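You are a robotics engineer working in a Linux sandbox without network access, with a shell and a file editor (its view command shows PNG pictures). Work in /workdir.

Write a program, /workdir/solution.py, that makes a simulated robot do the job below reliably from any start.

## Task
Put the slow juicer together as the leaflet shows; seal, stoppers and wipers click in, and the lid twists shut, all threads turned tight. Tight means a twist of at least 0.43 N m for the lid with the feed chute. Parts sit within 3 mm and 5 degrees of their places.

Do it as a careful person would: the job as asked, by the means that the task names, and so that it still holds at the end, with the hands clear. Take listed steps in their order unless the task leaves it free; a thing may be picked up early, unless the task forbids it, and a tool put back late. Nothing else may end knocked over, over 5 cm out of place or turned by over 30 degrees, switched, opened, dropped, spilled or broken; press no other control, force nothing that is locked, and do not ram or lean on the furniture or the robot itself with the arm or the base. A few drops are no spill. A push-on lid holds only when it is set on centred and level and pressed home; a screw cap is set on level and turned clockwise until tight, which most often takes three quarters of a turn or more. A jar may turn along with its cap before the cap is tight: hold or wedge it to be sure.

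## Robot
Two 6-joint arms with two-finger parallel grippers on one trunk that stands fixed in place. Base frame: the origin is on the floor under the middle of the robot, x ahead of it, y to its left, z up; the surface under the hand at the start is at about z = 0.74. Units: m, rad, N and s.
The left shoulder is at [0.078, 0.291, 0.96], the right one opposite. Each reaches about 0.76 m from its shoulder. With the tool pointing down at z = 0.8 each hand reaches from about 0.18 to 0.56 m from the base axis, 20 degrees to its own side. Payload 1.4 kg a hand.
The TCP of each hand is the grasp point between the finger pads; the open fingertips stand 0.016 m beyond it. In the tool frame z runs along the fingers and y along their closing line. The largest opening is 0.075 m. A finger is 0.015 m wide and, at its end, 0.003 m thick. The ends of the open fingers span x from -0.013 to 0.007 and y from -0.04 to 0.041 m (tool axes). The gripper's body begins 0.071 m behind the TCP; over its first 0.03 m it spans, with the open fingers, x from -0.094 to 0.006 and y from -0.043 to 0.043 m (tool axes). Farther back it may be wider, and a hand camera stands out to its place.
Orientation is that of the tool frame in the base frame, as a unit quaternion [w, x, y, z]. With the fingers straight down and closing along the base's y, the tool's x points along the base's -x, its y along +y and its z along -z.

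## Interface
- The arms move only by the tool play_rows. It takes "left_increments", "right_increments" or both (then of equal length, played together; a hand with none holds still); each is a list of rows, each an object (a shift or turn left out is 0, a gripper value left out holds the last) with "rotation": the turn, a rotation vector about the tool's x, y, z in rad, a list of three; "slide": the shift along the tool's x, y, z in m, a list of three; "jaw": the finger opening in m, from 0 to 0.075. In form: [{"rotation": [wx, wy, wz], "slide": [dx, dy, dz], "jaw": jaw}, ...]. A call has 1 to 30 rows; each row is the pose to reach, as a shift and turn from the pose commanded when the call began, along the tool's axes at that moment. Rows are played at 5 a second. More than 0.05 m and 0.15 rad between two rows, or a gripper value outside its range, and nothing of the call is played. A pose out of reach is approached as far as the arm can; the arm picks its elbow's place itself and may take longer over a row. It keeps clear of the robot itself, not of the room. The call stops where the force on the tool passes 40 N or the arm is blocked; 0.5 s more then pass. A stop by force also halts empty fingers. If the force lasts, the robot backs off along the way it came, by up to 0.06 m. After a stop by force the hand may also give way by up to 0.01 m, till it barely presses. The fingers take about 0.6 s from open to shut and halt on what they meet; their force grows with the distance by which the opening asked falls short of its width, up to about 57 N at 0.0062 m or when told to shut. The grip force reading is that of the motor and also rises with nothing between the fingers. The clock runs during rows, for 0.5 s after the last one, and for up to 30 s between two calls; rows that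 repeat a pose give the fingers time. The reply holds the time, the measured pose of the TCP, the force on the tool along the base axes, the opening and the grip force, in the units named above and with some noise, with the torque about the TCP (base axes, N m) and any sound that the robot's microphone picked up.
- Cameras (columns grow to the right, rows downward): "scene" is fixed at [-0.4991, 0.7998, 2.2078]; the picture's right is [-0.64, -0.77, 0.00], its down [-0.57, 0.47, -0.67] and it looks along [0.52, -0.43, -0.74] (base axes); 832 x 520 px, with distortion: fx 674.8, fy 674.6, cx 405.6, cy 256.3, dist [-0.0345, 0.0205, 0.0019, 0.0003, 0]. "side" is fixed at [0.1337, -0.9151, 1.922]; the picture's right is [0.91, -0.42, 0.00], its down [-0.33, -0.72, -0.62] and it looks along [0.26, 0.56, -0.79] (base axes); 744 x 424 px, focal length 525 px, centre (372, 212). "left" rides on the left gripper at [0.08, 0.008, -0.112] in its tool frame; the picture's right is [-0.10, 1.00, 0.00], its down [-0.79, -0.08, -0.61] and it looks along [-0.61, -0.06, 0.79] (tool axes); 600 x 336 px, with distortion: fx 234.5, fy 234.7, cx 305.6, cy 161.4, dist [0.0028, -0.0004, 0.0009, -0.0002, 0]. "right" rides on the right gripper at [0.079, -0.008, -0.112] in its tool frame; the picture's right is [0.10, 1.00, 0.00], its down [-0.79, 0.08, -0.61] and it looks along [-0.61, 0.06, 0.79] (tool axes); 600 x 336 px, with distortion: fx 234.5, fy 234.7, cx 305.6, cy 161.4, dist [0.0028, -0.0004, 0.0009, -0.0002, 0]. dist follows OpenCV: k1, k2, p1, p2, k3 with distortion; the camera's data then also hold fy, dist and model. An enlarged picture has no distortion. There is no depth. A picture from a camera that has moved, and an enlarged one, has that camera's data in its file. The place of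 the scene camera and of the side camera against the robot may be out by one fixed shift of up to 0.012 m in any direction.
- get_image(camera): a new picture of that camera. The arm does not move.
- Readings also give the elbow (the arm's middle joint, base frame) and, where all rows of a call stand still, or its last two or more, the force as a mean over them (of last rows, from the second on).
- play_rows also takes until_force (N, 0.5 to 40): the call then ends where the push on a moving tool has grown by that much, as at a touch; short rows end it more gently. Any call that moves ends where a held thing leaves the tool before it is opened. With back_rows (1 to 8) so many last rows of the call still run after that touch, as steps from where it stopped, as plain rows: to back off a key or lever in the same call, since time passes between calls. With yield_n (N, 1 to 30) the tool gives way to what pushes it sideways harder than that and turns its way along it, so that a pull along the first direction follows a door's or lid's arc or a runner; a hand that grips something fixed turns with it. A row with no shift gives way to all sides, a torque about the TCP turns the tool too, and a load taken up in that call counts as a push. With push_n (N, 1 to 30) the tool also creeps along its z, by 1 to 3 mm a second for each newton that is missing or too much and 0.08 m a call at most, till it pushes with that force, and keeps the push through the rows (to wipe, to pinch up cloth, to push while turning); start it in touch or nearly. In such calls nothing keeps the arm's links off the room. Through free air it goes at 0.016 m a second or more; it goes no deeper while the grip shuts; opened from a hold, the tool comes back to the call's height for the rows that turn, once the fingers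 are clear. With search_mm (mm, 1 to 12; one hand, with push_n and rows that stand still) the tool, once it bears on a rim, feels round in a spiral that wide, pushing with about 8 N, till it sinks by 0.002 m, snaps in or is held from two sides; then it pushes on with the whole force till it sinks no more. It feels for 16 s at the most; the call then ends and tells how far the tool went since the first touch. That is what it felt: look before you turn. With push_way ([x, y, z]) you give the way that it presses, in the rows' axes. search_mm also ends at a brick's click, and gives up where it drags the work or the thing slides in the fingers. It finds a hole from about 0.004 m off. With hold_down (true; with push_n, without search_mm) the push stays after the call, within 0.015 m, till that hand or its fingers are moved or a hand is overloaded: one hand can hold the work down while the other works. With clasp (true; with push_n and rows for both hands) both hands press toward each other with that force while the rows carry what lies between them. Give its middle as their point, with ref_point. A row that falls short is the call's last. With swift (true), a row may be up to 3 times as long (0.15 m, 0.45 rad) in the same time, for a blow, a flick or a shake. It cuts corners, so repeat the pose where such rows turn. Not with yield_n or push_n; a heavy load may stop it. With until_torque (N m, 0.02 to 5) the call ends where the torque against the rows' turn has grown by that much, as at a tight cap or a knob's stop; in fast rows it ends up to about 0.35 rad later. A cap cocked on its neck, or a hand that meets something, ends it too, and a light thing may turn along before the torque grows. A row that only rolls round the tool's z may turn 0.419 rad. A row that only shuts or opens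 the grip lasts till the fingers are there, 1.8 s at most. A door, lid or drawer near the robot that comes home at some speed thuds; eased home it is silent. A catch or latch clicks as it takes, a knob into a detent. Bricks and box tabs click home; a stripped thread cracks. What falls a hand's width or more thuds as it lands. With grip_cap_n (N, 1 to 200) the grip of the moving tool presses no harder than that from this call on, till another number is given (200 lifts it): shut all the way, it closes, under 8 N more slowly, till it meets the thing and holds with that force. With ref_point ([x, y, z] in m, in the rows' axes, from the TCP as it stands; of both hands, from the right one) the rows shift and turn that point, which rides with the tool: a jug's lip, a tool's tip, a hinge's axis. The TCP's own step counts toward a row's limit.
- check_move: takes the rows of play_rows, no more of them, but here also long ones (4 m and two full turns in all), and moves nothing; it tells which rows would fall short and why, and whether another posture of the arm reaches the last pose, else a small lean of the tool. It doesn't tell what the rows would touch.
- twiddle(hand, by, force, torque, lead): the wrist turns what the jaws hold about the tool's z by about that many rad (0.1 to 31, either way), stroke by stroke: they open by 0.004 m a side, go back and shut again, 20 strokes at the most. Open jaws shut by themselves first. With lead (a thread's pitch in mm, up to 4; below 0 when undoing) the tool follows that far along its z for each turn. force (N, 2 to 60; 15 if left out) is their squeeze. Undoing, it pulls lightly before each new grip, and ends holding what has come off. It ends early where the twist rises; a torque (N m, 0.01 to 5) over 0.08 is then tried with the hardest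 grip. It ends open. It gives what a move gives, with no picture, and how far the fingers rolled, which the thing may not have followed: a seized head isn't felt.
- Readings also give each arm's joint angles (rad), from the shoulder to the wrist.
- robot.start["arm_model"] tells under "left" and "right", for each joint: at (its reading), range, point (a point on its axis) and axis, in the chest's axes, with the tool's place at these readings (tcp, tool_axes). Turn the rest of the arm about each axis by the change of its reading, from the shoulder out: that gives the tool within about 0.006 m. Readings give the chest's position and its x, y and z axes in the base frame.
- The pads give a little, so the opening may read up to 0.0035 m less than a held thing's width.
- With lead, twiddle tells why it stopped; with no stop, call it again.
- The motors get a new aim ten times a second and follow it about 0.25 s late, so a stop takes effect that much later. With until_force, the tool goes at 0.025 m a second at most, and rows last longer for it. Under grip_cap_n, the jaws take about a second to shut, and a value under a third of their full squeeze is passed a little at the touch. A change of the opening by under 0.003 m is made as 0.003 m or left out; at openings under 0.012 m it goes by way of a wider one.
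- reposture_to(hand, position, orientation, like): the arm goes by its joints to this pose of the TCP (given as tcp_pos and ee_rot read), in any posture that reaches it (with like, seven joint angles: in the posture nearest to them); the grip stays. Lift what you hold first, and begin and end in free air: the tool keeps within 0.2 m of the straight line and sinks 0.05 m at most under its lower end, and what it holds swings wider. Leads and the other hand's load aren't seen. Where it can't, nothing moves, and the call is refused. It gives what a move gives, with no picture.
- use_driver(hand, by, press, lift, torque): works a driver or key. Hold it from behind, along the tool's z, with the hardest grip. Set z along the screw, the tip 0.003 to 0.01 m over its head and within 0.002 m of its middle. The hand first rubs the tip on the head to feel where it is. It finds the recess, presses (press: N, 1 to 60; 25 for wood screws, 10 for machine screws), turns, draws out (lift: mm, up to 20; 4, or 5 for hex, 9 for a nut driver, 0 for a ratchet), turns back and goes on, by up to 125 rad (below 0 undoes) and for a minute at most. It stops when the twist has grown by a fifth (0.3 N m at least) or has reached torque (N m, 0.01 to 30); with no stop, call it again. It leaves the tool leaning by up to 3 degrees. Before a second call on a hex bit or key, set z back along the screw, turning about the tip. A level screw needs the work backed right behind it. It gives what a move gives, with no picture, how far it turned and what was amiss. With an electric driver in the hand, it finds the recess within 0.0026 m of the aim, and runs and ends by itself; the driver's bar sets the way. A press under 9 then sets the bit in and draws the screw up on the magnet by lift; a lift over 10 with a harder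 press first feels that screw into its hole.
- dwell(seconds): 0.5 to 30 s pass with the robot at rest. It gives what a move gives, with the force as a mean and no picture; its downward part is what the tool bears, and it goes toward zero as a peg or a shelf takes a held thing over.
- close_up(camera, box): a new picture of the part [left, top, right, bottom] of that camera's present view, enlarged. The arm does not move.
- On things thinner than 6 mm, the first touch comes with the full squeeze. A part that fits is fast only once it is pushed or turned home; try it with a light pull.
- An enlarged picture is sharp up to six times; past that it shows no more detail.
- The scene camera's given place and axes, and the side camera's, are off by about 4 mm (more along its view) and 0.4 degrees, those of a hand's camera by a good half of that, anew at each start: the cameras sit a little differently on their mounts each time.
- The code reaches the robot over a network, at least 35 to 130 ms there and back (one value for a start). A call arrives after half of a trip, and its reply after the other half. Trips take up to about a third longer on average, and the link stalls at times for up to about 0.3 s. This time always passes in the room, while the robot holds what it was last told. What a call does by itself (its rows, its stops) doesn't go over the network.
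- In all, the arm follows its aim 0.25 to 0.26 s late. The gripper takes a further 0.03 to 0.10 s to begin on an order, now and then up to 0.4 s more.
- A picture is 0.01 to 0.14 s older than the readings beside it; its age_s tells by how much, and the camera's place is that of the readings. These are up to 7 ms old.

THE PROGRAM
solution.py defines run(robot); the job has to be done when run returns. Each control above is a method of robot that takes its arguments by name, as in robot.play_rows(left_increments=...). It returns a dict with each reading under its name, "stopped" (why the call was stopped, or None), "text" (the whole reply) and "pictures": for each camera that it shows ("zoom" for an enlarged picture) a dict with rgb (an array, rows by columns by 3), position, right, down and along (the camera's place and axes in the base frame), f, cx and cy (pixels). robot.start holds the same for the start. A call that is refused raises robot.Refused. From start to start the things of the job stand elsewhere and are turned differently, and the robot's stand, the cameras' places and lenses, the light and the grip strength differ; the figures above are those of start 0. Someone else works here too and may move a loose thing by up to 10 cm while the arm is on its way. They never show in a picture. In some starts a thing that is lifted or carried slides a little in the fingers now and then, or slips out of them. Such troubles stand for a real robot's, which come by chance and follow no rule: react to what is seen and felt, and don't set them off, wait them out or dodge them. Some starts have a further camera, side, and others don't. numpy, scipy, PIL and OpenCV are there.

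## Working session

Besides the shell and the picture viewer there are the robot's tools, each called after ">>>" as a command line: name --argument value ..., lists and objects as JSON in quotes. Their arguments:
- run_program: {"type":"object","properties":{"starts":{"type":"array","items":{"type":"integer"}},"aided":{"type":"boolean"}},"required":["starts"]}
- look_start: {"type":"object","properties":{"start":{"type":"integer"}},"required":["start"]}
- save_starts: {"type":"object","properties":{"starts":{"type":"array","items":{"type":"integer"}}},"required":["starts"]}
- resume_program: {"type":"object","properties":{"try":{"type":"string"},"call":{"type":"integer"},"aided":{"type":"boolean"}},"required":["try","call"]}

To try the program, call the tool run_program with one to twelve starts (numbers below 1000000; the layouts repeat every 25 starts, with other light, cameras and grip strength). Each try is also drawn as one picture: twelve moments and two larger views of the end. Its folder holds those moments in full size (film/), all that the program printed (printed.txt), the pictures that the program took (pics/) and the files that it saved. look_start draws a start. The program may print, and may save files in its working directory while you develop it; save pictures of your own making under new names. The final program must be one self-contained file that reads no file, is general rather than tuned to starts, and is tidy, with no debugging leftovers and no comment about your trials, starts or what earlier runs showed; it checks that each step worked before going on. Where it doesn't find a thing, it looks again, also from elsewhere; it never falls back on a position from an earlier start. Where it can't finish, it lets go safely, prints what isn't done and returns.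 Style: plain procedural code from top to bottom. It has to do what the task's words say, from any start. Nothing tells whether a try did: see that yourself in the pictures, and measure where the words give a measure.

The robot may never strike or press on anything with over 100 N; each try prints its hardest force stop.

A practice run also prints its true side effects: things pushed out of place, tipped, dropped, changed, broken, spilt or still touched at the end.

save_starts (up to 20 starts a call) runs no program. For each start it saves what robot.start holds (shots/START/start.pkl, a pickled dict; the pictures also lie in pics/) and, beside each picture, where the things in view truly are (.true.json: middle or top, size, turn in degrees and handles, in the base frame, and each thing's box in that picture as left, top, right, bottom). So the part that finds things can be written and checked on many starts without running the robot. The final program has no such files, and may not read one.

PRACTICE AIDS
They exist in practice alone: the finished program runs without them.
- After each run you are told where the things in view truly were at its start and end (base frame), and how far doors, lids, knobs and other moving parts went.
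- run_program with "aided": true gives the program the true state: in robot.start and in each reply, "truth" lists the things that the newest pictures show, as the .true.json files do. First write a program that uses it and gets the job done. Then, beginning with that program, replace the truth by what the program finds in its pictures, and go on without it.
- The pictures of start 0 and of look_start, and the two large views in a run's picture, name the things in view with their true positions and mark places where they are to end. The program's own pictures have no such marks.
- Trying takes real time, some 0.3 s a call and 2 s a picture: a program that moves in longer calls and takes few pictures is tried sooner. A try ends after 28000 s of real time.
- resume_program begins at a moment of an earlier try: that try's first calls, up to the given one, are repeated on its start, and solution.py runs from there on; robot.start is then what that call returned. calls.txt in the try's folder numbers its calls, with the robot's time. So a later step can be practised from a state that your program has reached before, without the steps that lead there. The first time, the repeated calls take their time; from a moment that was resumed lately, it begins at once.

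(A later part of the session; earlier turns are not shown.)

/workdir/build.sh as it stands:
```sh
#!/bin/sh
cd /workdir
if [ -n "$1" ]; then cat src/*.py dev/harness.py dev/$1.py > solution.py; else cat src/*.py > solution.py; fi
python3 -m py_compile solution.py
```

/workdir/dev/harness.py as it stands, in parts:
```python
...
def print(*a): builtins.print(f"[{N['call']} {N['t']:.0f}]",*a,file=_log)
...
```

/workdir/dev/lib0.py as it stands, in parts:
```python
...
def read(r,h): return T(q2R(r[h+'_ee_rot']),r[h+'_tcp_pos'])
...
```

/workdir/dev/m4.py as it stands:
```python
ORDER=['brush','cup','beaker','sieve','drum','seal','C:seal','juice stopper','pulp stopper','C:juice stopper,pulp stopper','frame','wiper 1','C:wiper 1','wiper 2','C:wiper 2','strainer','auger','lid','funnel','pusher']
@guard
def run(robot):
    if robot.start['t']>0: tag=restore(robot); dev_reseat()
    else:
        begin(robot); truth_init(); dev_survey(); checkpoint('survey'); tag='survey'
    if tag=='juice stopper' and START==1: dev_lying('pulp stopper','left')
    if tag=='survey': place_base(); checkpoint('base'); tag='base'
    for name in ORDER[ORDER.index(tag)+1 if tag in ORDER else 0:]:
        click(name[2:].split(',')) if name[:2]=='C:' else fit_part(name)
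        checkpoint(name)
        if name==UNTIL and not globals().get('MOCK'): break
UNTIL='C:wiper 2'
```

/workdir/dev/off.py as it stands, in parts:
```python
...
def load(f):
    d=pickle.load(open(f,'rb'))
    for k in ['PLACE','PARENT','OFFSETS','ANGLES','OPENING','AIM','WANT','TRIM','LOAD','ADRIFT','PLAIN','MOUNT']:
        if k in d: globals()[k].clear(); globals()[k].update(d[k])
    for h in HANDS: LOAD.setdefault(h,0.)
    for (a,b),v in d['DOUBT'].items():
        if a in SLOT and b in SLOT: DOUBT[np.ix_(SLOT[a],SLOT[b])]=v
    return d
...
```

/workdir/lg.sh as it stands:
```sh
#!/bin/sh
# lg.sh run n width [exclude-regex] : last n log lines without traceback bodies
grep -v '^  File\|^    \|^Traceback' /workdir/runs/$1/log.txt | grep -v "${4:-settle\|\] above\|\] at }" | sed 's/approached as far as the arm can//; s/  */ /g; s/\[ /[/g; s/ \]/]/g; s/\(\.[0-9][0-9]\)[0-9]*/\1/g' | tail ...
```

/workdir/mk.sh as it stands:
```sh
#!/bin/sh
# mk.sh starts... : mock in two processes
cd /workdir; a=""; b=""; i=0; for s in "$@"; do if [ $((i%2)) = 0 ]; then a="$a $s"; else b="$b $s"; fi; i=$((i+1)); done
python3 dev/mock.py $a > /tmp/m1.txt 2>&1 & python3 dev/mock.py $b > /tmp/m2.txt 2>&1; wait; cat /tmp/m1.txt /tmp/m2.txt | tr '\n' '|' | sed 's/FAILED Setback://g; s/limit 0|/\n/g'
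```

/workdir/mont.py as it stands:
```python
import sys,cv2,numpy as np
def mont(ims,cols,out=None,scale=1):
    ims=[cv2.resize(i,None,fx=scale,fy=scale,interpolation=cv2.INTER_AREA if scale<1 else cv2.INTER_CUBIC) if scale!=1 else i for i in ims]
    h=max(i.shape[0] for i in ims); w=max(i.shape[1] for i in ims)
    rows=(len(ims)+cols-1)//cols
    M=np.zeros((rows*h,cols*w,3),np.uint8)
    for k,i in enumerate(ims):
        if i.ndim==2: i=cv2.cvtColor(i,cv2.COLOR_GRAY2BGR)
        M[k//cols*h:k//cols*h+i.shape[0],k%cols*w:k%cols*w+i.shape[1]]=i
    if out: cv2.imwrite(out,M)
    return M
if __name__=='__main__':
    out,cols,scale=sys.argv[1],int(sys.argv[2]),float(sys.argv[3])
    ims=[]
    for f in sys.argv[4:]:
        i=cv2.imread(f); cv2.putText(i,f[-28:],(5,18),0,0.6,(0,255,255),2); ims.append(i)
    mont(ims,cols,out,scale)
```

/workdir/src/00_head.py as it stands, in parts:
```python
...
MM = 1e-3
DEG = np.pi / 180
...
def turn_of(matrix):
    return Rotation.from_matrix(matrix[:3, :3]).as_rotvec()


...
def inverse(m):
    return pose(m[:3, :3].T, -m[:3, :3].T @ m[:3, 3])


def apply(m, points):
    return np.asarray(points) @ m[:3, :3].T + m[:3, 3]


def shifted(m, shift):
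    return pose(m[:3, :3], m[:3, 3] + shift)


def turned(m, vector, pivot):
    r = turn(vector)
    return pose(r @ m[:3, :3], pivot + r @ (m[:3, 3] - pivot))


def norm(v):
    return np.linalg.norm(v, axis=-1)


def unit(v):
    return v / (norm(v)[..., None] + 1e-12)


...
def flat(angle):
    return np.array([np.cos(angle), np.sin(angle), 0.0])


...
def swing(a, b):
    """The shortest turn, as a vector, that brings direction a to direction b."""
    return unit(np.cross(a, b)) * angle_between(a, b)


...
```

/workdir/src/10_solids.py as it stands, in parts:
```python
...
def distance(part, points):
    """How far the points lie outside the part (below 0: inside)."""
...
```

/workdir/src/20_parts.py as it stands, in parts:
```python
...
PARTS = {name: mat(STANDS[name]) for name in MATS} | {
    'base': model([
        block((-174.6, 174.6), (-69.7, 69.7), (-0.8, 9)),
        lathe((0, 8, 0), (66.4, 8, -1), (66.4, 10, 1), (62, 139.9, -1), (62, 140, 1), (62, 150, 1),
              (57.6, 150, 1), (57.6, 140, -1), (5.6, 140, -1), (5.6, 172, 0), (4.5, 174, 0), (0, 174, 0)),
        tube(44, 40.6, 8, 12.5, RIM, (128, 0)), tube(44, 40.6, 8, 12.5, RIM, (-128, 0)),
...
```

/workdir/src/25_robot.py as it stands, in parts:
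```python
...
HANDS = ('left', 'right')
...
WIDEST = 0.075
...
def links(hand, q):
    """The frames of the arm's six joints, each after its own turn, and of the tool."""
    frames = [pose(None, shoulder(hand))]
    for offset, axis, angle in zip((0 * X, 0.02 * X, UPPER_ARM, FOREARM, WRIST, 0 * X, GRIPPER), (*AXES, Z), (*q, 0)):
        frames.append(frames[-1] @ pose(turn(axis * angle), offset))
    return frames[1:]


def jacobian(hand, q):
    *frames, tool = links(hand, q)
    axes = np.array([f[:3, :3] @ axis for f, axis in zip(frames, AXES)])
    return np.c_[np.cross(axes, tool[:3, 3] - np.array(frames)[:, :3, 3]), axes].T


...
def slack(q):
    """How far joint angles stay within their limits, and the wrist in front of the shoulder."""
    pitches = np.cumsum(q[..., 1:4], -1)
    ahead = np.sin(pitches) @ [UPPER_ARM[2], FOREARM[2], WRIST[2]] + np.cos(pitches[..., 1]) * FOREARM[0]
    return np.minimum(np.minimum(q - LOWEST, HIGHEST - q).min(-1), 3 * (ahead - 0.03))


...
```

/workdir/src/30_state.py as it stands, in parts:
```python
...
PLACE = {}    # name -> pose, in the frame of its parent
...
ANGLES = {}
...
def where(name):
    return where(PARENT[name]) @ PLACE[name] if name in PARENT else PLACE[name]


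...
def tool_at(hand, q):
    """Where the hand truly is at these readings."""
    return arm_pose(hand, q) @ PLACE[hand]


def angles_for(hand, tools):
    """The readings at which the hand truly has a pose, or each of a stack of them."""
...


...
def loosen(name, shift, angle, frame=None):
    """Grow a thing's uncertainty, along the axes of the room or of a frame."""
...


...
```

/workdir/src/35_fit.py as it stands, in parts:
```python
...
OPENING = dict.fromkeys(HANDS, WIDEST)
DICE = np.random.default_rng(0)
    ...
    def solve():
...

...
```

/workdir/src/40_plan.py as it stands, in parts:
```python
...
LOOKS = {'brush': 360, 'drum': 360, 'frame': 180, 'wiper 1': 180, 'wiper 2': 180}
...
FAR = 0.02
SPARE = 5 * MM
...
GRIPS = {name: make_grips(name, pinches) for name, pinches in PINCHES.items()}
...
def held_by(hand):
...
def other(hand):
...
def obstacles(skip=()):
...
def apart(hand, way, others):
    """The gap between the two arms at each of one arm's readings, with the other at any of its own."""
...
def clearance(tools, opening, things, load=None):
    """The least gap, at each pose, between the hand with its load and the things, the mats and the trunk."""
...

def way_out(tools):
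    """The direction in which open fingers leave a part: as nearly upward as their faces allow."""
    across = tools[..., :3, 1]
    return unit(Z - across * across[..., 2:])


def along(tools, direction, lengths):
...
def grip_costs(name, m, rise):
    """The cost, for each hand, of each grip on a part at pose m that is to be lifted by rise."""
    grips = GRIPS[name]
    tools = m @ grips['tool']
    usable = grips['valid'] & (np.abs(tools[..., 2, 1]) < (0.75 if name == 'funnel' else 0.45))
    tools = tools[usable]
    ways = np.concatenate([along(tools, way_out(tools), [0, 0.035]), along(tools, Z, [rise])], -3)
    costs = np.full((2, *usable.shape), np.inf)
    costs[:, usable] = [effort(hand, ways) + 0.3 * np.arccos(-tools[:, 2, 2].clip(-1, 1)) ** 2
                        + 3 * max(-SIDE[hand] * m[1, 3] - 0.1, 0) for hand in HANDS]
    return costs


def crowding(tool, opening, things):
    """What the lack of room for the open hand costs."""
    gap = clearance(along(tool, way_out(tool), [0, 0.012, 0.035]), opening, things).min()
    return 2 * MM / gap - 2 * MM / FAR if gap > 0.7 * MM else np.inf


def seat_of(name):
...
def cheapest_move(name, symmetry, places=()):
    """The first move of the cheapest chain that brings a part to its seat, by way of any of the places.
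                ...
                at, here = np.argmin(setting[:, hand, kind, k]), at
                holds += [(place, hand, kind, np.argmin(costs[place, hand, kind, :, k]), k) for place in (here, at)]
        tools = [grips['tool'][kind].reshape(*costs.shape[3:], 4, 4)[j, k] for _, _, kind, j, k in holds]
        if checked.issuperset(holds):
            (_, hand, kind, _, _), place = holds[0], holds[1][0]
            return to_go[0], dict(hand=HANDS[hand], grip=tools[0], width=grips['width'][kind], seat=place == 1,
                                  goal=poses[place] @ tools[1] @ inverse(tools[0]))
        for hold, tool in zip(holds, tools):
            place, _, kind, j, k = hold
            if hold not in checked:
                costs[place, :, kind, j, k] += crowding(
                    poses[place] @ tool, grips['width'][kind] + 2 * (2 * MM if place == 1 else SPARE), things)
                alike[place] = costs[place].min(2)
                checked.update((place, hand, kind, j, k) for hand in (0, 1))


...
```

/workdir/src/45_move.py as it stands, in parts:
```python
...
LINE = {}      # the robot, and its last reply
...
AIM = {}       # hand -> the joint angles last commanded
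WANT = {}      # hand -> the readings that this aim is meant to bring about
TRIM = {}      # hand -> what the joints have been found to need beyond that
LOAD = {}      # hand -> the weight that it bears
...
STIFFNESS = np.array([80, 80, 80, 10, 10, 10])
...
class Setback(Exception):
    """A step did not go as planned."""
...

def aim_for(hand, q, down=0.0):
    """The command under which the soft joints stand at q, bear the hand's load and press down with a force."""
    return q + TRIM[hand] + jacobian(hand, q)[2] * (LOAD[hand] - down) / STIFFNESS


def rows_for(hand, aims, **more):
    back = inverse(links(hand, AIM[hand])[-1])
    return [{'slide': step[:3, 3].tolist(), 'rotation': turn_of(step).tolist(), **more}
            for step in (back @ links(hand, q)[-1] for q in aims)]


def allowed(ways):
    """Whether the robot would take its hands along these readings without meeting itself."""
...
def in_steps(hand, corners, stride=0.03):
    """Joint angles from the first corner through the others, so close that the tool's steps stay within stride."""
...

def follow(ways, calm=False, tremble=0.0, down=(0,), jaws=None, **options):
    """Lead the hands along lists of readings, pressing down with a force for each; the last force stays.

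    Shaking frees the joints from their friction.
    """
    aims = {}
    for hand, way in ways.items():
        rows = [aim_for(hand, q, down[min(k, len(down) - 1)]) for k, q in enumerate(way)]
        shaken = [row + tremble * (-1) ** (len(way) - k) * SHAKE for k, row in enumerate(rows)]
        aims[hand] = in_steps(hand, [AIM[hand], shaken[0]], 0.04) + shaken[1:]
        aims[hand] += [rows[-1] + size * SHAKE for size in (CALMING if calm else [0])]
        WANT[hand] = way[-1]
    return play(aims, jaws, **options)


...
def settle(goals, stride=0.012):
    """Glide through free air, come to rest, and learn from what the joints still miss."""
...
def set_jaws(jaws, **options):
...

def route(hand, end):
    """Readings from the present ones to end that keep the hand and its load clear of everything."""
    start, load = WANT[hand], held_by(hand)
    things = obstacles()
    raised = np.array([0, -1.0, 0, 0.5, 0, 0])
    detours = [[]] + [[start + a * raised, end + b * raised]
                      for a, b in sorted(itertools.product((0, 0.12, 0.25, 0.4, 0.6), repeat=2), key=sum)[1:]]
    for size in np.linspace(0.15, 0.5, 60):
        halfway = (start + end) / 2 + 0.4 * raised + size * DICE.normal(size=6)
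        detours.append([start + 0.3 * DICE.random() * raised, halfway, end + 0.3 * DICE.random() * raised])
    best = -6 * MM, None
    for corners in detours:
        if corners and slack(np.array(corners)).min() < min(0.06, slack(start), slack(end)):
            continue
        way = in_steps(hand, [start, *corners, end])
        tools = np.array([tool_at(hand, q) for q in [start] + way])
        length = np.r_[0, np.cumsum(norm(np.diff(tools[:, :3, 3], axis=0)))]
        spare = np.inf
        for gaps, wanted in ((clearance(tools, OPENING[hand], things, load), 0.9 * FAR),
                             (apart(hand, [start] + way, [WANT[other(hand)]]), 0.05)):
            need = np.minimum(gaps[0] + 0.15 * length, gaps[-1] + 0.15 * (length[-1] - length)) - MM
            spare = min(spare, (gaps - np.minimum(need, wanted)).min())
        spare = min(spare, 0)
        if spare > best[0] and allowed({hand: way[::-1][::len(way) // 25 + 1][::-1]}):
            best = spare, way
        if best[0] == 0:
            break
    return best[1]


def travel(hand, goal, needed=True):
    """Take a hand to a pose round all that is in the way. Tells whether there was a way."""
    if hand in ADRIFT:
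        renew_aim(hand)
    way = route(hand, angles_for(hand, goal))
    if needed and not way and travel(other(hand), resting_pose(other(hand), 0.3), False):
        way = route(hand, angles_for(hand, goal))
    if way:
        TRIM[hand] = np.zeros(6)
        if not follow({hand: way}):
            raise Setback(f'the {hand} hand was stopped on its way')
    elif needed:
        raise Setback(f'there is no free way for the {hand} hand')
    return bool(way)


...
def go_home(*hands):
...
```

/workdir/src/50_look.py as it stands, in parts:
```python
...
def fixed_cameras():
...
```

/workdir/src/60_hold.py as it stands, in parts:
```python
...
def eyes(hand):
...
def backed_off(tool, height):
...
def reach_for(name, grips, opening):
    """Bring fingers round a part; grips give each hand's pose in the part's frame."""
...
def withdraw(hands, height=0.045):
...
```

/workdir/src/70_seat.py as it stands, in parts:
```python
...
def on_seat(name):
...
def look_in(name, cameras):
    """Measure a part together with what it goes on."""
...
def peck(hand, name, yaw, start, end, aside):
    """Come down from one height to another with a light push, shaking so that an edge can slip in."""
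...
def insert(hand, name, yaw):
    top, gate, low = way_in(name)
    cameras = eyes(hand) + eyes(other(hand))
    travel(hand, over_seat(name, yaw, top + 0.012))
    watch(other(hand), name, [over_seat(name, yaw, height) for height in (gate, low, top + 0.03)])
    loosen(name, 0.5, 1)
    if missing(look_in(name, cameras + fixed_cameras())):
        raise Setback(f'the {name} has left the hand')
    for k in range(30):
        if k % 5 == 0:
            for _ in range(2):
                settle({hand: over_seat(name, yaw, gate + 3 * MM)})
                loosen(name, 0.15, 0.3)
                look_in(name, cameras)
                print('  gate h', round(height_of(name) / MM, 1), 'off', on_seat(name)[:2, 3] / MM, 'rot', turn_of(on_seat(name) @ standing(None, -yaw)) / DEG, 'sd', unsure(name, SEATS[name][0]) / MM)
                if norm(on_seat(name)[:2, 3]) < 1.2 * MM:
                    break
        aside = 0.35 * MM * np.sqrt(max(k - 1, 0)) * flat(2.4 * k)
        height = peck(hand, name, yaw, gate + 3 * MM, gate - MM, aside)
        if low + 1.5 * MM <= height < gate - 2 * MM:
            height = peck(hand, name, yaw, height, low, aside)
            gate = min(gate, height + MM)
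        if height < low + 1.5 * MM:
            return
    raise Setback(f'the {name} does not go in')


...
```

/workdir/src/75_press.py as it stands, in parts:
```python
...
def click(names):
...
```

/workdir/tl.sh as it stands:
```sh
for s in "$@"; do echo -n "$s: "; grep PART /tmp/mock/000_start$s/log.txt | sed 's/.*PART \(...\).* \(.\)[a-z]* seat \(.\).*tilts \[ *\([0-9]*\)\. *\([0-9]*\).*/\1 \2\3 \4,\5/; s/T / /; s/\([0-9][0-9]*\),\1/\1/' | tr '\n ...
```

```bash
cd /workdir
./lg.sh 030_start1 90 170 "settle\|\] above\|\] at \|push"
```

```text
[403 588] RESTORED juice stopper 587.9 587.9 [array([0. , 0.4, 0.3]), array([0. , -0.1, 0.2])]
[408 591] lying 0.59 [-0.02 -0.89 0.45]
[408 591] ov79 le,sc,si pulp stopper:0.65[1.2 -0.5 -0.7]
[408 591] direct pulp stopper 2.55
[408 591] PART pulp stopper right seat True tilts [19. 45.] [0.3 -0.11 0.92] [0. -0. 1.]
<run_path>.Setback: there is no free way for the right hand
[410 600] END real 14 cpu 7
```

```bash
cd /workdir && cat > /tmp/t.py <<'E'
exec(open('/workdir/dev/off.py').read())
load('runs/030_start1/fail.pkl'); n='pulp stopper'; h='right'
c,m=cheapest_move(n,LOOKS); t=where(n)@m['grip']; goal=backed_off(t,0.05); print(t[:3],where('left')[:3,3]); q=angles_for(h,goal); print(q/DEG,slack(q))
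names=[k for k in PLACE if k in PARTS]
for d in(0,0.012,0.035,0.05,0.08,0.12): print(d,{o:int(g) for o in names if (g:=clearance([backed_off(t,d)],OPENING[h],[(PARTS[o],where(o))])[0]/MM)<19},clearance([backed_off(t,d)],0.04,obstacles([n]))/MM)
print(apart(h,[q],[WANT['left']]),OPENING)
E
python3 /tmp/t.py
```

```text
[[ 0.11 -0.99  0.12  0.25]
 [-0.95 -0.07  0.31  0.19]
 [-0.3  -0.15 -0.94  0.77]] [0.17 0.56 1.  ]
[ 73.24  52.57  64.15  40.15   0.83 -17.98] 0.5696515244437448
0 {'base': 8, 'beaker': 10, 'sieve': 4, 'cup': 10, 'brush': 10, 'drum': 10, 'frame': 10, 'strainer': 10, 'auger': 10, 'funnel': 10, 'pusher': 10, 'seal': 10, 'juice stopper': 10, 'pulp stopper': -3, 'wiper 1': 10, 'wiper 2': 10, 'lid': 10, 'left mat': 10, 'right mat': 10} [4.89]
0.012 {'base': 9, 'beaker': 18, 'sieve': 10, 'drum': 17, 'pulp stopper': 0} [9.81]
0.035 {'base': 11, 'drum': 9, 'pulp stopper': 17} [9.65]
0.05 {'base': 17, 'drum': 10} [10.67]
0.08 {'drum': 12} [12.84]
0.12 {} [20.]
[0.14] {'left': 0.0295, 'right': 0.0238}
```

```bash
cd /workdir && cat >> /tmp/t.py <<'E'
start=WANT[h]; print(start/DEG,where(h)[:3,3]); raised = np.array([0, -1.0, 0, 0.5, 0, 0])
for a,b in((0,.25),(0,.4),(.12,.4),(.25,.6)):
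    cs=[start+a*raised,q+b*raised]; way=[start]+in_steps(h,[start,*cs,q]); tools=np.array([tool_at(h,x) for x in way])
    print(a,b,slack(np.array(cs)),(clearance(tools,OPENING[h],obstacles())/MM).astype(int),apart(h,way,[WANT['left']]).min())
E
python3 /tmp/t.py | tail -5; tail -5 runs/030_start1/calls.txt
```

```text
[ 35.7    9.42  71.74  65.56 -13.05 -16.84] [ 0.37 -0.06  1.09]
0 0.25 [0.39 0.57] [20 20 20 20 20 20 20 20 20 20 20 20 20 20 20 20  9  7  9 10] 0.11560855692432598
0 0.4 [0.39 0.57] [20 20 20 20 20 20 20 20 20 20 20 20 20 20 20 20 13  7  9 10] 0.11562760099877545
0.12 0.4 [0.33 0.57] [20 20 20 20 20 20 20 20 20 20 20 20 20 20 20 20 20 20 13  7  9 10] 0.11562760099877545
0.25 0.6 [0.27 0.54] [20 20 20 20 20 20 20 20 20 20 20 20 20 20 20 20 20 20 20 20 20 20 16  7  9 10] 0.11592166288220493
406 591.5 s close_up
407 591.6 s close_up
408 591.8 s close_up
409 595.1 s check_move
410 600.4 s play_rows
```

```bash
cd /workdir && python3 - <<'E'
def sub(f,a,b,c=1):
    s=open(f).read(); assert a in s,(f,a); open(f,'w').write(s.replace(a,b,c))
sub('src/40_plan.py','''def way_out(tools):''','''def arm_room(hand, way, things):
    """The least gap, at each reading, between the things and the arm from its elbow to the hand."""
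    joints_at = np.array([[frame[:3, 3] for frame in links(hand, q)[2:5]] for q in way])
    points = np.concatenate([np.linspace(joints_at[:, 0], joints_at[:, 1], 7), joints_at[None, :, 2]])
    gaps = [distance(part, apply(inverse(m), points.reshape(-1, 3))).reshape(8, -1).min(0) for part, m in things
            if apply(m, part['middle'])[2] + part['radius'] > points[..., 2].min() - 0.07]
    return np.min(gaps + [np.ones(len(way))], 0) - 0.05


def way_out(tools):''')
sub('src/40_plan.py','''def crowding(tool, opening, things):
    """What the lack of room for the open hand costs."""
    gap = clearance(along(tool, way_out(tool), [0, 0.012, 0.035]), opening, things).min()
''','''def crowding(hand, tool, opening, things):
    """What the lack of room for the open hand costs."""
    gap = min(clearance(along(tool, way_out(tool), [0, 0.012, 0.03, 0.05]), opening, things).min(),
              arm_room(hand, [angles_for(hand, tool)], things)[0] - 0.01)
''')
sub('src/40_plan.py',"""            place, _, kind, j, k = hold
            if hold not in checked:
                costs[place, :, kind, j, k] += crowding(
                    poses[place] @ tool, grips['width'][kind] + 2 * (2 * MM if place == 1 else SPARE), things)
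                alike[place] = costs[place].min(2)
                checked.update((place, hand, kind, j, k) for hand in (0, 1))""","""            place, hand, kind, *_ = hold
            if hold not in checked:
                opening = grips['width'][kind] + 2 * (2 * MM if place == 1 else SPARE)
                costs[hold] += crowding(HANDS[hand], poses[place] @ tool, opening, things)
                alike[place] = costs[place].min(2)
                checked.add(hold)""")
sub('src/40_plan.py',"along(tools, way_out(tools), [0, 0.035]), along","along(tools, way_out(tools), [0, 0.05]), along")
s=open('src/45_move.py').read(); a=s.index('def route('); b=s.index('def travel(')
s=s[:a]+'''def raised(hand, q, height):
    """Readings that hold the hand higher up: straight above if the arm can do that, else by a swing."""
    above = angles_for(hand, shifted(tool_at(hand, q), height * Z))
    return above if slack(above) > 0.06 else q + np.array([0, -2, 0, 1, 0, 0]) * height


def route(hand, end):
    """Readings from the present ones to end that keep the arm and its load clear of everything."""
    start, load, things = WANT[hand], held_by(hand), obstacles()
    detours = [[]] + [[raised(hand, start, a), raised(hand, end, b)]
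                      for a, b in sorted(itertools.product((0, 0.06, 0.12, 0.2, 0.3), repeat=2), key=sum)[1:]]
    for size in np.linspace(0.1, 0.5, 60):
        first, last = (raised(hand, q, 0.2 * DICE.random()) for q in (start, end))
        detours.append([first, (first + last) / 2 + [0, -0.3, 0, 0.15, 0, 0] + size * DICE.normal(size=6), last])
    best = -np.inf, None
    for corners in detours:
        if corners and slack(np.array(corners)).min() < min(0.06, slack(start), slack(end)):
            continue
        way = np.array([start] + in_steps(hand, [start, *corners, end]))
        tools = np.array([tool_at(hand, q) for q in way])
        length = np.r_[0, np.cumsum(norm(np.diff(tools[:, :3, 3], axis=0)))]
        gaps = np.array([clearance(tools, OPENING[hand], things, load), arm_room(hand, way, things),
                         apart(hand, way, [WANT[other(hand)]]) - 0.03])
        ends = np.minimum(gaps[:, :1] + 0.1 * length, gaps[:, -1:] + 0.1 * (length[-1] - length))
        spare = min((gaps - np.minimum(ends - MM, 0.9 * FAR)).min(), 0)
        if (spare > best[0] and (gaps > np.minimum(ends - 4 * MM, 6 * MM)).all()
                and allowed({hand: way[::-1][::len(way) // 25 + 1][::-1]})):
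            narrow = np.minimum(gaps[0, 1:], gaps[0, :-1]) < 0.015
            best = spare, [q for a, b, slow in zip(way, way[1:], narrow) for q in np.linspace(a, b, 2 + 2 * slow)[1:]]
        if best[0] == 0:
            break
    return best[1]


'''+s[b:]
open('src/45_move.py','w').write(s)
E
./build.sh m4; ./mk.sh 0 1 4 8 17 11
```

```text
0 sim 897 calls 548 cpu 28 
4 sim 912 calls 558 cpu 27 
17 sim 944 calls 576 cpu 34 
1 sim 914 calls 554 cpu 30 
8 sim 978 calls 586 cpu 35 
11 sim 952 calls 595 cpu 34 
```

>>> resume_program --try "027_start1" --call 403

```text
start 1: the program ran to its end; ended at 954 s after 243 calls; force stops 0; side effects: none; picture: runs/031_start1/film.png
truly, at the start (base frame, m): juicer motor base middle [0.465, 0.019, 0.827], turned -22.0 degrees; juice beaker middle [0.392, -0.248, 0.795], turned -120.0 degrees; foam sieve middle [0.323, -0.373, 0.762], turned -89.0 degrees; pulp cup middle [0.428, -0.357, 0.8], turned -89.0 degrees; cleaning brush middle [0.255, -0.287, 0.765], turned 1.0 degrees; juicing drum middle [0.582, 0.387, 0.786], turned 74.0 degrees; wiper frame middle [0.38, 0.455, 0.77], turned -90.0 degrees; steel strainer middle [0.364, 0.305, 0.777], turned 100.0 degrees; auger middle [0.633, -0.508, 0.771], turned 25.0 degrees; feed funnel middle [0.647, -0.381, 0.763], turned 7.0 degrees; food pusher middle [0.313, -0.498, 0.797], turned 19.0 degrees; shaft seal middle [0.269, 0.509, 0.76], turned 106.0 degrees; juice stopper middle [0.416, 0.205, 0.753], turned -170.0 degrees; pulp stopper middle [0.252, 0.201, 0.754], turned 68.0 degrees; silicone wiper middle [0.257, 0.31, 0.775], turned -90.0 degrees; silicone wiper middle [0.257, 0.255, 0.775], turned -90.0 degrees
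truly, at the end (base frame, m): juicer motor base middle [0.305, -0.011, 0.827], turned -93.0 degrees; juice beaker middle [0.307, 0.117, 0.797], turned -50.0 degrees; foam sieve middle [0.305, 0.117, 0.839], turned 91.0 degrees; pulp cup middle [0.296, -0.138, 0.802], turned -46.0 degrees; cleaning brush middle [0.251, -0.085, 0.813], turned 157.0 degrees; juicing drum middle [0.309, -0.012, 0.918], turned -92.0 degrees; wiper frame middle [0.302, -0.01, 0.917], turned -94.0 degrees; steel strainer middle [0.364, 0.305, 0.777], turned 101.0 degrees; auger middle [0.632, -0.508, 0.771], turned 25.0 degrees; feed funnel middle [0.647, -0.381, 0.763], turned 7.0 degrees; food pusher middle [0.313, -0.499, 0.797], turned 19.0 degrees; shaft seal middle [0.303, -0.011, 0.893], turned -4.0 degrees; juice stopper middle [0.306, 0.085, 0.927], turned 178.0 degrees; pulp stopper middle [0.3, -0.107, 0.927], turned -84.0 degrees; silicone wiper middle [0.299, -0.063, 0.927], turned 84.0 degrees; silicone wiper middle [0.306, 0.043, 0.927], turned -94.0 degrees
```

```bash
cd /workdir && ./lg.sh 031_start1 90 170 "settle\|\] above\|\] at \|push"
```

```text
[445 657] SET pulp stopper [0.14 -0.76 1.87] [0.08 0.65 -0.04] 0.86 True
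[450 667] CHECKPOINT pulp stopper call 450
[450 667] CLICK {'left': ('juice stopper', array([0.12, -0.11, -0.99])), 'right': ('pulp stopper', array([0.11, 0.14, -0.98]))}
[457 677] ov88 le juice stopper:0.69[0.6 -0.3 -0.5] drum:0.42[0. -0. -0.]
[458 677] ov89 ri pulp stopper:0.77[0.2 -0. 0.1] drum:0.58[0. -0. -0.]
[460 680] ov90 le juice stopper:0.71[0.1 -0.1 -0.2] drum:0.41[0. 0. 0.]
[461 680] ov91 ri pulp stopper:0.78[0.1 -0. 0.] drum:0.59[-0. 0. 0.]
[466 689] !! play_rows None [('heard', 'snap')]
[467 691] !! play_rows None [('heard', 'snap')]
[471 695] ov92 le,ri juice stopper:0.69[-0.5 0.5 -0.2] drum:0.73[0. -0. 0.]
[471 695] PRESSED juice stopper [0.38 0.26 0.56] [1.92 -1.35 -90.46]
[473 695] ov93 le,ri pulp stopper:0.80[0.6 0.4 -1.4] drum:0.59[-0. -0. -0.]
[473 695] PRESSED pulp stopper [-0.58 0.03 0.59] [-2.84 0.18 -170.09]
[478 703] CHECKPOINT C:juice stopper,pulp stopper call 478
[478 703] direct frame 1.94
[478 703] PART frame left seat True tilts [19. 19.] [0.3 -0.01 0.91] [0.01 -0. 1.]
[482 708] ov94 le frame:0.64[0. -0. -0.]
[484 711] ov95 le frame:0.62[0. 0. -0.]
[486 715] width 2.5 1.4 52.4
[488 717] ov96 le frame:0.55[0.3 -1.1 -0.1]
[498 727] ov97 le,ri,sc,si frame:0.68[0. 0.1 -0.5] drum:0.61[-0. -0.3 -0.1]
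[501 731] ov98 le,ri frame:0.70[0.3 0.4 0.3] drum:0.62[-0. -0. -0.]
[501 731] gate h 63.4 off [-1.29 0.07] rot [-0.01 0.47 0.46] sd 0.11
[504 734] ov99 le,ri frame:0.69[-0.1 -0.2 -0.] drum:0.63[-0. 0. 0.]
[504 734] gate h 63.5 off [0.52 0.41] rot [0.16 0.14 0.13] sd 0.11
[505 738] peck [0. 0.] h 57.2 off [-1.39 -0.52] rot [-0.2 0.61 0.1]
[506 742] peck [0. 0.] h 13.1 off [-1.04 -1.22] rot [-0.29 0.3 -0.11]
[510 746] ov100 le,ri frame:0.59[0.6 0.1 -0.2] drum:0.68[0. 0. 0.]
[510 746] SET frame [-0.96 -0.38 -0.16] [0.22 -0.06 0.05] 0.59 True
[515 754] CHECKPOINT frame call 515
[515 754] direct wiper 1 1.76
[515 754] PART wiper 1 left seat True tilts [24. 24.] [0.3 -0.06 0.92] [0.01 -0. 1.]
[519 759] ov101 le wiper 1:0.62[-0. 0. 0.3]
[521 762] ov102 le wiper 1:0.66[-0. 0. 0.1]
[523 766] width 11.6 11.2 52.0
[525 768] ov103 le wiper 1:0.91[0.1 0.2 0.2]
[526 768] check: left hand would fall short: row 18 (row 18: joint 4 at its end (1 is at the shoulder); short by 0.02 m and 4.86 rad; another pos
[527 768] check: left hand would fall short: row 19 (row 19: joint 4 at its end (1 is at the shoulder); short by 0.02 m and 4.69 rad; another pos
[535 783] ov104 le,ri,sc,si wiper 1:0.92[1. 0.9 -0.5] frame:0.64[-0.5 0.8 -0.]
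[538 787] ov105 le,ri wiper 1:0.86[-0.1 -0.4 -0.4] frame:0.67[0. -0. 0.]
[538 787] gate h 40.4 off [2.43 0.66] rot [0.42 0.36 1.53] sd 0.19
[541 790] ov106 le,ri wiper 1:0.84[-0.2 -0. -0.1] frame:0.66[0. -0. 0.]
[541 790] gate h 40.6 off [0.89 -0.65] rot [0.06 0.27 1.41] sd 0.18
[542 793] peck [0. 0.] h 34.0 off [-1.05 -1.46] rot [-0.23 0.43 -0.05]
[543 797] peck [0. 0.] h 12.8 off [-1.67 -2.55] rot [-0.56 0.44 -0.03]
[547 800] ov107 le,ri wiper 1:0.52[1.6 0.2 -0.3] frame:0.57[0. -0. 0.]
[547 800] SET wiper 1 [-3.2 -0.57 1.21] [0.11 3.12 -1.89] 0.51 True
[552 810] CHECKPOINT wiper 1 call 552
[552 810] CLICK {'right': ('wiper 1', array([0.15, 0.13, -0.98]))}
[560 821] ov108 ri,le wiper 1:0.62[0.3 -0. -0.1] frame:0.48[0. 0. -0.]
[563 824] ov109 ri,le wiper 1:0.71[0. 0. -0.] frame:0.50[0. 0. -0.]
[567 831] !! play_rows None [('heard', 'snap')]
[571 835] ov110 le,ri wiper 1:0.75[-0.2 -0.7 -1.1] frame:0.48[-0. 0. -0.]
[571 835] PRESSED wiper 1 [-2.27 0.32 -0.07] [4.1 -2.63 178.03]
[576 843] CHECKPOINT C:wiper 1 call 576
[576 843] direct wiper 2 2.35
[576 843] PART wiper 2 left seat True tilts [37. 35.] [0.3 0.04 0.92] [0.01 -0. 1.]
[580 849] ov111 le wiper 2:0.66[0.1 -0. 0.]
[582 852] ov112 le wiper 2:0.64[0. 0.1 0.1]
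[584 856] width 11.6 11.2 52.3
[586 858] ov113 le wiper 2:0.81[-0.4 0.6 0.]
[594 868] ov114 le,ri,sc,si wiper 2:0.91[0.6 0.1 -0.1] frame:0.61[0.1 -0. 0.]
[597 872] ov115 le,ri wiper 2:0.87[-0.3 -0.2 -0.3] frame:0.60[0. 0. -0.]
[597 872] gate h 40.7 off [1.57 0.5] rot [0.21 -0.23 0.57] sd 0.25
[600 875] ov116 le,ri wiper 2:0.88[0. 0. -0.2] frame:0.60[0. 0. -0.]
[600 875] gate h 40.9 off [0.79 -0.29] rot [0.18 -0.27 0.3] sd 0.23
[601 878] peck [0. 0.] h 36.1 off [-1.5 -1.38] rot [-0.12 0.39 0.32]
[602 881] peck [-0. 0.] h 36.3 off [-1.96 -1.05] rot [-0.07 0.44 0.42]
[603 884] peck [0.03 -0.35] h 36.2 off [-0.48 -0.6] rot [-0.07 0.34 0.17]
[604 887] peck [0.3 0.39] h 36.3 off [-1.39 -1.02] rot [-0.22 0.18 0.12]
[605 890] peck [-0.6 -0.11] h 36.2 off [-0.74 -0.64] rot [-0.09 0.21 0.25]
[608 892] ov117 le,ri wiper 2:0.88[-0.7 0.1 0.3] frame:0.62[0. 0. -0.]
[608 892] gate h 41.5 off [-0.55 -1.12] rot [-0.02 0.17 0.31] sd 0.25
[611 895] ov118 le,ri wiper 2:0.89[0.1 0.1 -0.3] frame:0.61[0. 0. 0.]
[611 895] gate h 41.0 off [0.65 0.16] rot [0.18 -0.04 0.43] sd 0.22
[612 898] peck [0.59 -0.38] h 36.2 off [-1.58 -0.01] rot [-0.05 0.31 0.02]
[613 901] peck [-0.2 0.76] h 36.1 off [-0.82 -0.88] rot [-0.06 0.29 0.1]
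[614 904] peck [-0.39 -0.76] h 35.4 off [-1.31 -0.77] rot [-0.04 0.47 0.02]
[615 907] peck [0.87 0.32] h 34.5 off [-1.57 0.68] rot [-0.09 0.46 0.17]
[616 910] peck [0.87 0.32] h 16.1 off [-0.89 0.54] rot [0.01 0.13 -0.06]
[620 914] ov119 le,ri wiper 2:0.89[-0.4 -0.5 -0.4] frame:0.63[0. 0. 0.]
[620 914] SET wiper 2 [-0.53 0.23 1.05] [0.03 0.43 0.56] 0.89 True
[625 924] CHECKPOINT wiper 2 call 625
[625 924] CLICK {'left': ('wiper 2', array([0.21, -0.13, -0.97]))}
[633 935] ov120 le,ri wiper 2:0.84[-0. -0.2 -0.1] frame:0.77[-0. 0. -0.]
[637 942] !! play_rows None [('heard', 'snap')]
[641 946] ov121 le,ri wiper 2:0.57[-0.3 -0.4 -1.2] frame:0.80[-0. 0. 0.]
[641 946] PRESSED wiper 2 [0.74 -0.53 -0.23] [-0.81 -1.03 -2.2]
[646 954] CHECKPOINT C:wiper 2 call 646
[646 954] END real 428 cpu 23
```

```bash
cd /workdir && python3 - <<'E'
def sub(f,a,b,c=1):
    s=open(f).read(); assert a in s,(f,a); open(f,'w').write(s.replace(a,b,c))
sub('src/45_move.py','''    return [{'slide': step[:3, 3].tolist(), 'rotation': turn_of(step).tolist(), **more}
            for step in (back @ links(hand, q)[-1] for q in aims)]''','''    rows, last = [], np.zeros(3)
    for step in (back @ links(hand, q)[-1] for q in aims):
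        short = turn_of(step)
        last = min(short, short - 2 * np.pi * unit(short), key=lambda vector: norm(vector - last))
        rows.append({'slide': step[:3, 3].tolist(), 'rotation': last.tolist(), **more})
    return rows''')
sub('src/45_move.py','''def aim_for(hand, q, down=0.0):
    """The command under which the soft joints stand at q, bear the hand's load and press down with a force."""
    return q + TRIM[hand] + jacobian(hand, q)[2] * (LOAD[hand] - down) / STIFFNESS''','''def aim_for(hand, q, down=0.0, twist=0.0):
    """The command under which the soft joints stand at q, bear the hand's load, press down and twist clockwise."""
    return q + TRIM[hand] + np.array([0, 0, LOAD[hand] - down, 0, 0, -twist]) @ jacobian(hand, q) / STIFFNESS''')
sub('src/45_move.py',"down=(0,), jaws=None,","down=(0,), twist=0.0, jaws=None,")
sub('src/45_move.py',"down[min(k, len(down) - 1)])","down[min(k, len(down) - 1)], twist)")
sub('src/70_seat.py',"""        aside = 0.35 * MM * np.sqrt(max(k - 1, 0)) * flat(2.4 * k)
        height = peck(hand, name, yaw, gate + 3 * MM, gate - MM, aside)
""","""        spot = 0.35 * MM * np.sqrt(max(k - 1, 0)) * flat(2.4 * k)
        aside = spot - drift
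        height = peck(hand, name, yaw, gate + 3 * MM, gate - MM, aside)
        drift = drift + 0.5 * ((where(name) - seat_of(name))[:3, 3] - spot) * [1, 1, 0]
""")
sub('src/70_seat.py',"    for k in range(30):","    drift = np.zeros(3)\n    for k in range(30):")
open('src/80_twist.py','w').write('''
# ---------------------------------------------------------------- twisting the lid shut

TWIST = 0.75
STEP = 5 * DEG


def best_stroke():
    """The grip on the lid's chute that can turn it farthest: the hand, its pose in the lid's frame, and the angle."""
    grips, things, m = GRIPS['lid'], obstacles(['lid']), where('lid')
    costs = grip_costs('lid', m, 0.01)
    runs = np.stack([np.roll(costs, k, -1) for k in range(13)], -1)
    scores = np.maximum.accumulate(runs, -1) - 0.2 * np.arange(13)
    for hand, kind, k, count in zip(*np.unravel_index(np.argsort(scores, None)[:200], scores.shape)):
        tools = m @ grips['tool'][kind, k - np.arange(count + 1)]
        if (count > 1 and np.abs(np.diff(angles_for(HANDS[hand], tools), axis=0)).max() < 0.5
                and clearance(tools, WIDEST, things).min() > 5 * MM):
            return HANDS[hand], grips['tool'][kind, k], count * 10 * DEG
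    raise Setback('no hand can turn the lid')


def stroke(hand, span):
    """Turn the held lid clockwise by span, in steps too small to strain it. Tells whether it has become tight."""
    start, axis = where(hand), where('lid')[:3, 3]

    def lead(ahead, twist):
        """Aim ahead of where the lid stands; gives how far it followed."""
        before = -turn_of(where(hand) @ inverse(start))[2]
        goal = shifted(turned(start, -(before + ahead) * Z, axis), (where(hand) - start)[2, 3] * Z)
        if not follow({hand: [angles_for(hand, goal)] * 2}, tremble=0.7, down=[4], twist=twist):
            raise Setback('the hand was stopped at the lid')
        w = np.linalg.solve(jacobian(hand, ANGLES[hand]).T, STIFFNESS * (AIM[hand] - TRIM[hand] - ANGLES[hand]))
        print('  turn', round(-turn_of(where(hand) @ inverse(start))[2] / DEG, 1), 'z', round((where(hand) - start)[2, 3] / MM, 1), 'w', w[[0, 1, 2, 5]], 'M', LINE['reply'][hand + '_moment'][2], twist)
        return -turn_of(where(hand) @ inverse(start))[2] - before

    done, stalls = lead(0, 0), 0
    while done < span - STEP and stalls < 4:
        gain = lead(0, TWIST) if stalls else lead(STEP, 0)
        done += gain
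        stalls = stalls + 1 if gain < (0.6 if stalls else 1.5) * DEG else int(stalls > 0 and gain < 2 * DEG)
    lead(0, 0)
    return stalls == 4


def twist_lid():
    hand, grip, span = best_stroke()
    print('STROKE', hand, span / DEG, (where('lid') @ grip)[:3, 2])
    reach_for('lid', {hand: grip}, 0.065)
    for _ in range(12):
        set_jaws({hand: 0.0}, grip_cap_n=200)
        print('width', OPENING[hand] / MM)
        tight = stroke(hand, span)
        set_jaws({hand: WIDEST})
        loosen('lid', (0.3, 0.3, 1), 0.5)
        look_in('lid', eyes(hand) + fixed_cameras())
        print('LID', tight, on_seat('lid')[:3, 3] / MM, turn_of(on_seat('lid')) / DEG)
        if tight:
            break
        turned_by = -turn_of(where(hand) @ inverse(where('lid') @ grip))[2]
        follow({hand: [angles_for(hand, turned(where('lid') @ grip, -angle * Z, where('lid')[:3, 3]))
                       for angle in np.linspace(turned_by, 0, int(turned_by / 0.07) + 2)]}, tremble=0.5)
        settle({hand: where('lid') @ grip})
    withdraw([hand], 0.05)
    go_home(hand)
''')
sub('dev/m4.py',"'lid','funnel'","'lid','T','funnel'")
sub('dev/m4.py',"        click(name","        twist_lid() if name=='T' else click(name")
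sub('dev/m4.py',"UNTIL='C:wiper 2'","UNTIL='T'")
E
./build.sh m4; ./mk.sh 1 5; grep -h 'STROKE' /tmp/mock/000_start[15]/log.txt
```

```text
1 sim 1500 calls 1257 cpu 30 
5 sim 1477 calls 1242 cpu 28 
[503 826] STROKE right 119.99999999999999 [-0.22  0.6  -0.77]
[515 835] STROKE left 119.99999999999999 [ 0.72  0.26 -0.64]
```

>>> resume_program --try "031_start1" --call 646

```text
start 1: the program ran to its end; ended at 1178 s after 161 calls; force stops 0; side effects: none; picture: runs/032_start1/film.png
truly, at the start (base frame, m): juicer motor base middle [0.465, 0.019, 0.827], turned -22.0 degrees; juice beaker middle [0.392, -0.248, 0.795], turned -120.0 degrees; foam sieve middle [0.323, -0.373, 0.762], turned -89.0 degrees; pulp cup middle [0.428, -0.357, 0.8], turned -89.0 degrees; cleaning brush middle [0.255, -0.287, 0.765], turned 1.0 degrees; juicing drum middle [0.582, 0.387, 0.786], turned 74.0 degrees; wiper frame middle [0.38, 0.455, 0.77], turned -90.0 degrees; steel strainer middle [0.364, 0.305, 0.777], turned 100.0 degrees; auger middle [0.633, -0.508, 0.771], turned 25.0 degrees; feed funnel middle [0.647, -0.381, 0.763], turned 7.0 degrees; food pusher middle [0.313, -0.498, 0.797], turned 19.0 degrees; shaft seal middle [0.269, 0.509, 0.76], turned 106.0 degrees; juice stopper middle [0.416, 0.205, 0.753], turned -170.0 degrees; pulp stopper middle [0.252, 0.201, 0.754], turned 68.0 degrees; silicone wiper middle [0.257, 0.31, 0.775], turned -90.0 degrees; silicone wiper middle [0.257, 0.255, 0.775], turned -90.0 degrees
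truly, at the end (base frame, m): juicer motor base middle [0.305, -0.011, 0.827], turned -93.0 degrees; juice beaker middle [0.307, 0.117, 0.797], turned -50.0 degrees; foam sieve middle [0.305, 0.117, 0.839], turned 91.0 degrees; pulp cup middle [0.296, -0.138, 0.802], turned -46.0 degrees; cleaning brush middle [0.251, -0.085, 0.813], turned 157.0 degrees; juicing drum middle [0.309, -0.011, 0.918], turned -94.0 degrees; wiper frame middle [0.303, -0.01, 0.917], turned -96.0 degrees; steel strainer middle [0.302, -0.009, 0.924], turned 66.0 degrees; auger middle [0.302, -0.01, 0.93], turned 106.0 degrees; feed funnel middle [0.647, -0.381, 0.763], turned 7.0 degrees; food pusher middle [0.313, -0.499, 0.797], turned 19.0 degrees; pulp stopper middle [0.297, -0.105, 0.927], turned -86.0 degrees; silicone wiper middle [0.298, -0.063, 0.927], turned 82.0 degrees; silicone wiper middle [0.308, 0.043, 0.927], turned -96.0 degrees; lid with the feed chute middle [0.303, -0.01, 0.984], turned 75.0 degrees; white draining board middle [0.427, -0.352, 0.749], turned -89.0 degrees
```

```bash
cd /workdir && ./lg.sh 032_start1 400 170 "settle\|\] above\|\] at \|push\|turn " | tail -70
```

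```text
[646 954] RESTORED C:wiper 2 954.4 954.4 [array([0.4, 0.1, 0.3]), array([-0.1, 0.1, 0.1])]
[646 954] direct strainer 1.58
[646 954] PART strainer left seat True tilts [20. 19.] [0.3 -0.01 0.9] [0.01 -0. 1.]
[650 958] ov122 le strainer:0.58[0. -0. -0.]
[652 961] ov123 le strainer:0.58[-0. 0. 0.]
[655 968] width 4.0 3.59 51.7
[657 970] ov124 le strainer:0.58[0.1 -0.4 -0.4]
[665 979] ov125 le,ri,sc,si strainer:0.82[-0.1 0.6 -0.1] drum:0.57[0.1 -0.1 0.]
[668 984] ov126 le,ri strainer:0.70[-0.4 0.4 -0.6] drum:0.67[0. -0. -0.]
[668 984] gate h 8.1 off [-1.47 -0.73] rot [0.01 0.67 0.07] sd 0.09
[671 986] ov127 le,ri strainer:0.68[0.3 0.3 0.1] drum:0.65[0. -0. 0.]
[671 986] gate h 10.3 off [-2.17 -0.78] rot [-0.02 0.46 -0.03] sd 0.09
[672 990] peck [0. 0.] h 6.2 off [-1.32 -0.53] rot [-0.16 0.18 0.08]
[673 992] peck [0.21 -0.66] h 5.0 off [-1.36 -0.91] rot [-0.28 0.56 0.27]
[674 995] peck [0.21 -0.66] h 0.2 off [-1.45 -0.69] rot [-0.51 0.55 -0.]
[678 998] ov128 le,ri strainer:0.73[-0.2 -0.6 0.3] drum:0.68[0. -0. -0.]
[678 998] SET strainer [-0.54 -0.58 -0.02] [-0.02 -0. -0.03] 0.73 True
[683 1006] CHECKPOINT strainer call 683
[683 1006] direct auger 1.63
[683 1006] PART auger right seat True tilts [32. 39.] [0.3 -0.01 0.9] [0.01 -0. 1.]
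[687 1011] ov129 ri auger:0.30[0.1 -0.1 0.1]
[689 1014] ov130 ri auger:0.22[0. 0. 0.]
[691 1017] ov131 ri auger:0.25[0. 0. 0.]
[695 1026] width 15.6 15.1 52.2
[697 1028] ov132 ri auger:0.45[1.2 0.2 0.6]
[707 1041] ov133 ri,le,sc,si auger:0.92[0.7 -0.2 -1.6] drum:0.63[0. -0.1 0.]
[710 1046] ov134 ri,le auger:0.44[-0.4 0.9 0.3] drum:0.68[-0. -0. 0.]
[710 1046] gate h 12.4 off [-0.66 -2.14] rot [-0.06 -1.02 -0.15] sd 0.12
[713 1049] ov135 ri,le auger:0.46[-0.7 0.4 0.] drum:0.69[0. -0. -0.]
[713 1049] gate h 11.3 off [0.34 -3.16] rot [-0.24 -1.13 0.09] sd 0.12
[714 1052] peck [0. 0.] h 6.2 off [1.65 -0.68] rot [-0.16 -0.38 -0.22]
[715 1055] peck [0. 0.] h -0.7 off [-0.03 -0.73] rot [0.14 -0.21 0.21]
[719 1058] ov136 ri,le auger:0.63[-0. 0.4 1.1] drum:0.72[0. -0. 0.]
[719 1058] SET auger [-1.58 -0.78 0.31] [0.14 2.35 0.19] 0.63 True
[724 1068] CHECKPOINT auger call 724
[724 1068] direct lid 1.36
[724 1068] PART lid right seat True tilts [24. 24.] [0.3 -0.01 0.95] [0.01 -0. 1.]
[728 1072] ov137 ri lid:0.52[0. 0. -0.]
[730 1075] ov138 ri lid:0.49[-0. -0. 0.]
[732 1078] ov139 ri lid:0.51[0. 0. -0.]
[734 1083] width 44.8 45.0 52.4
[736 1085] ov140 ri lid:0.46[-0.2 0.8 -0.5]
[746 1095] ov141 ri,le,sc,si lid:0.71[-0.4 -0.2 -0.2] drum:0.52[0. -0. 0.]
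[749 1099] ov142 ri,le lid:0.55[-0.1 0.3 -0.5] drum:0.24[-0. 0. 0.]
[749 1099] gate h 15.7 off [-1.79 -1.03] rot [-0.04 0.22 0.59] sd 0.33
[752 1102] ov143 ri,le lid:0.56[-0.1 -0. 0.1] drum:0.24[-0. -0. 0.]
[752 1102] gate h 15.3 off [-1.24 -1.22] rot [-0.18 0.07 0.25] sd 0.37
[753 1105] peck [0. 0.] h 8.1 off [1.49 -0.59] rot [-0.01 -0.53 0.14]
[754 1108] peck [0. 0.] h 4.4 off [0.54 -0.18] rot [-0. -0.33 -0.21]
[758 1112] ov144 ri,le lid:0.58[0.2 -0.3 -0.] drum:0.23[0. 0. 0.]
[758 1112] SET lid [0.64 0.1 3.97] [0.1 -0.04 -0.06] 0.57 True
[765 1121] CHECKPOINT lid call 765
[765 1121] STROKE left 119.99 [0.63 0.08 -0.77]
[770 1127] ov145 le lid:0.38[-0.1 0.1 0.1]
[772 1130] ov146 le lid:0.41[-0. 0. 0.]
[776 1141] width 45.4
[802 1169] ov147 le,sc,si lid:0.69[0.8 1.6 -2.4] drum:0.39[0. 0. 0.]
[802 1169] LID True [-1.03 0.74 1.63] [-0.05 -0.11 130.28]
[807 1178] CHECKPOINT T call 807
[807 1178] END real 651 cpu 12
```

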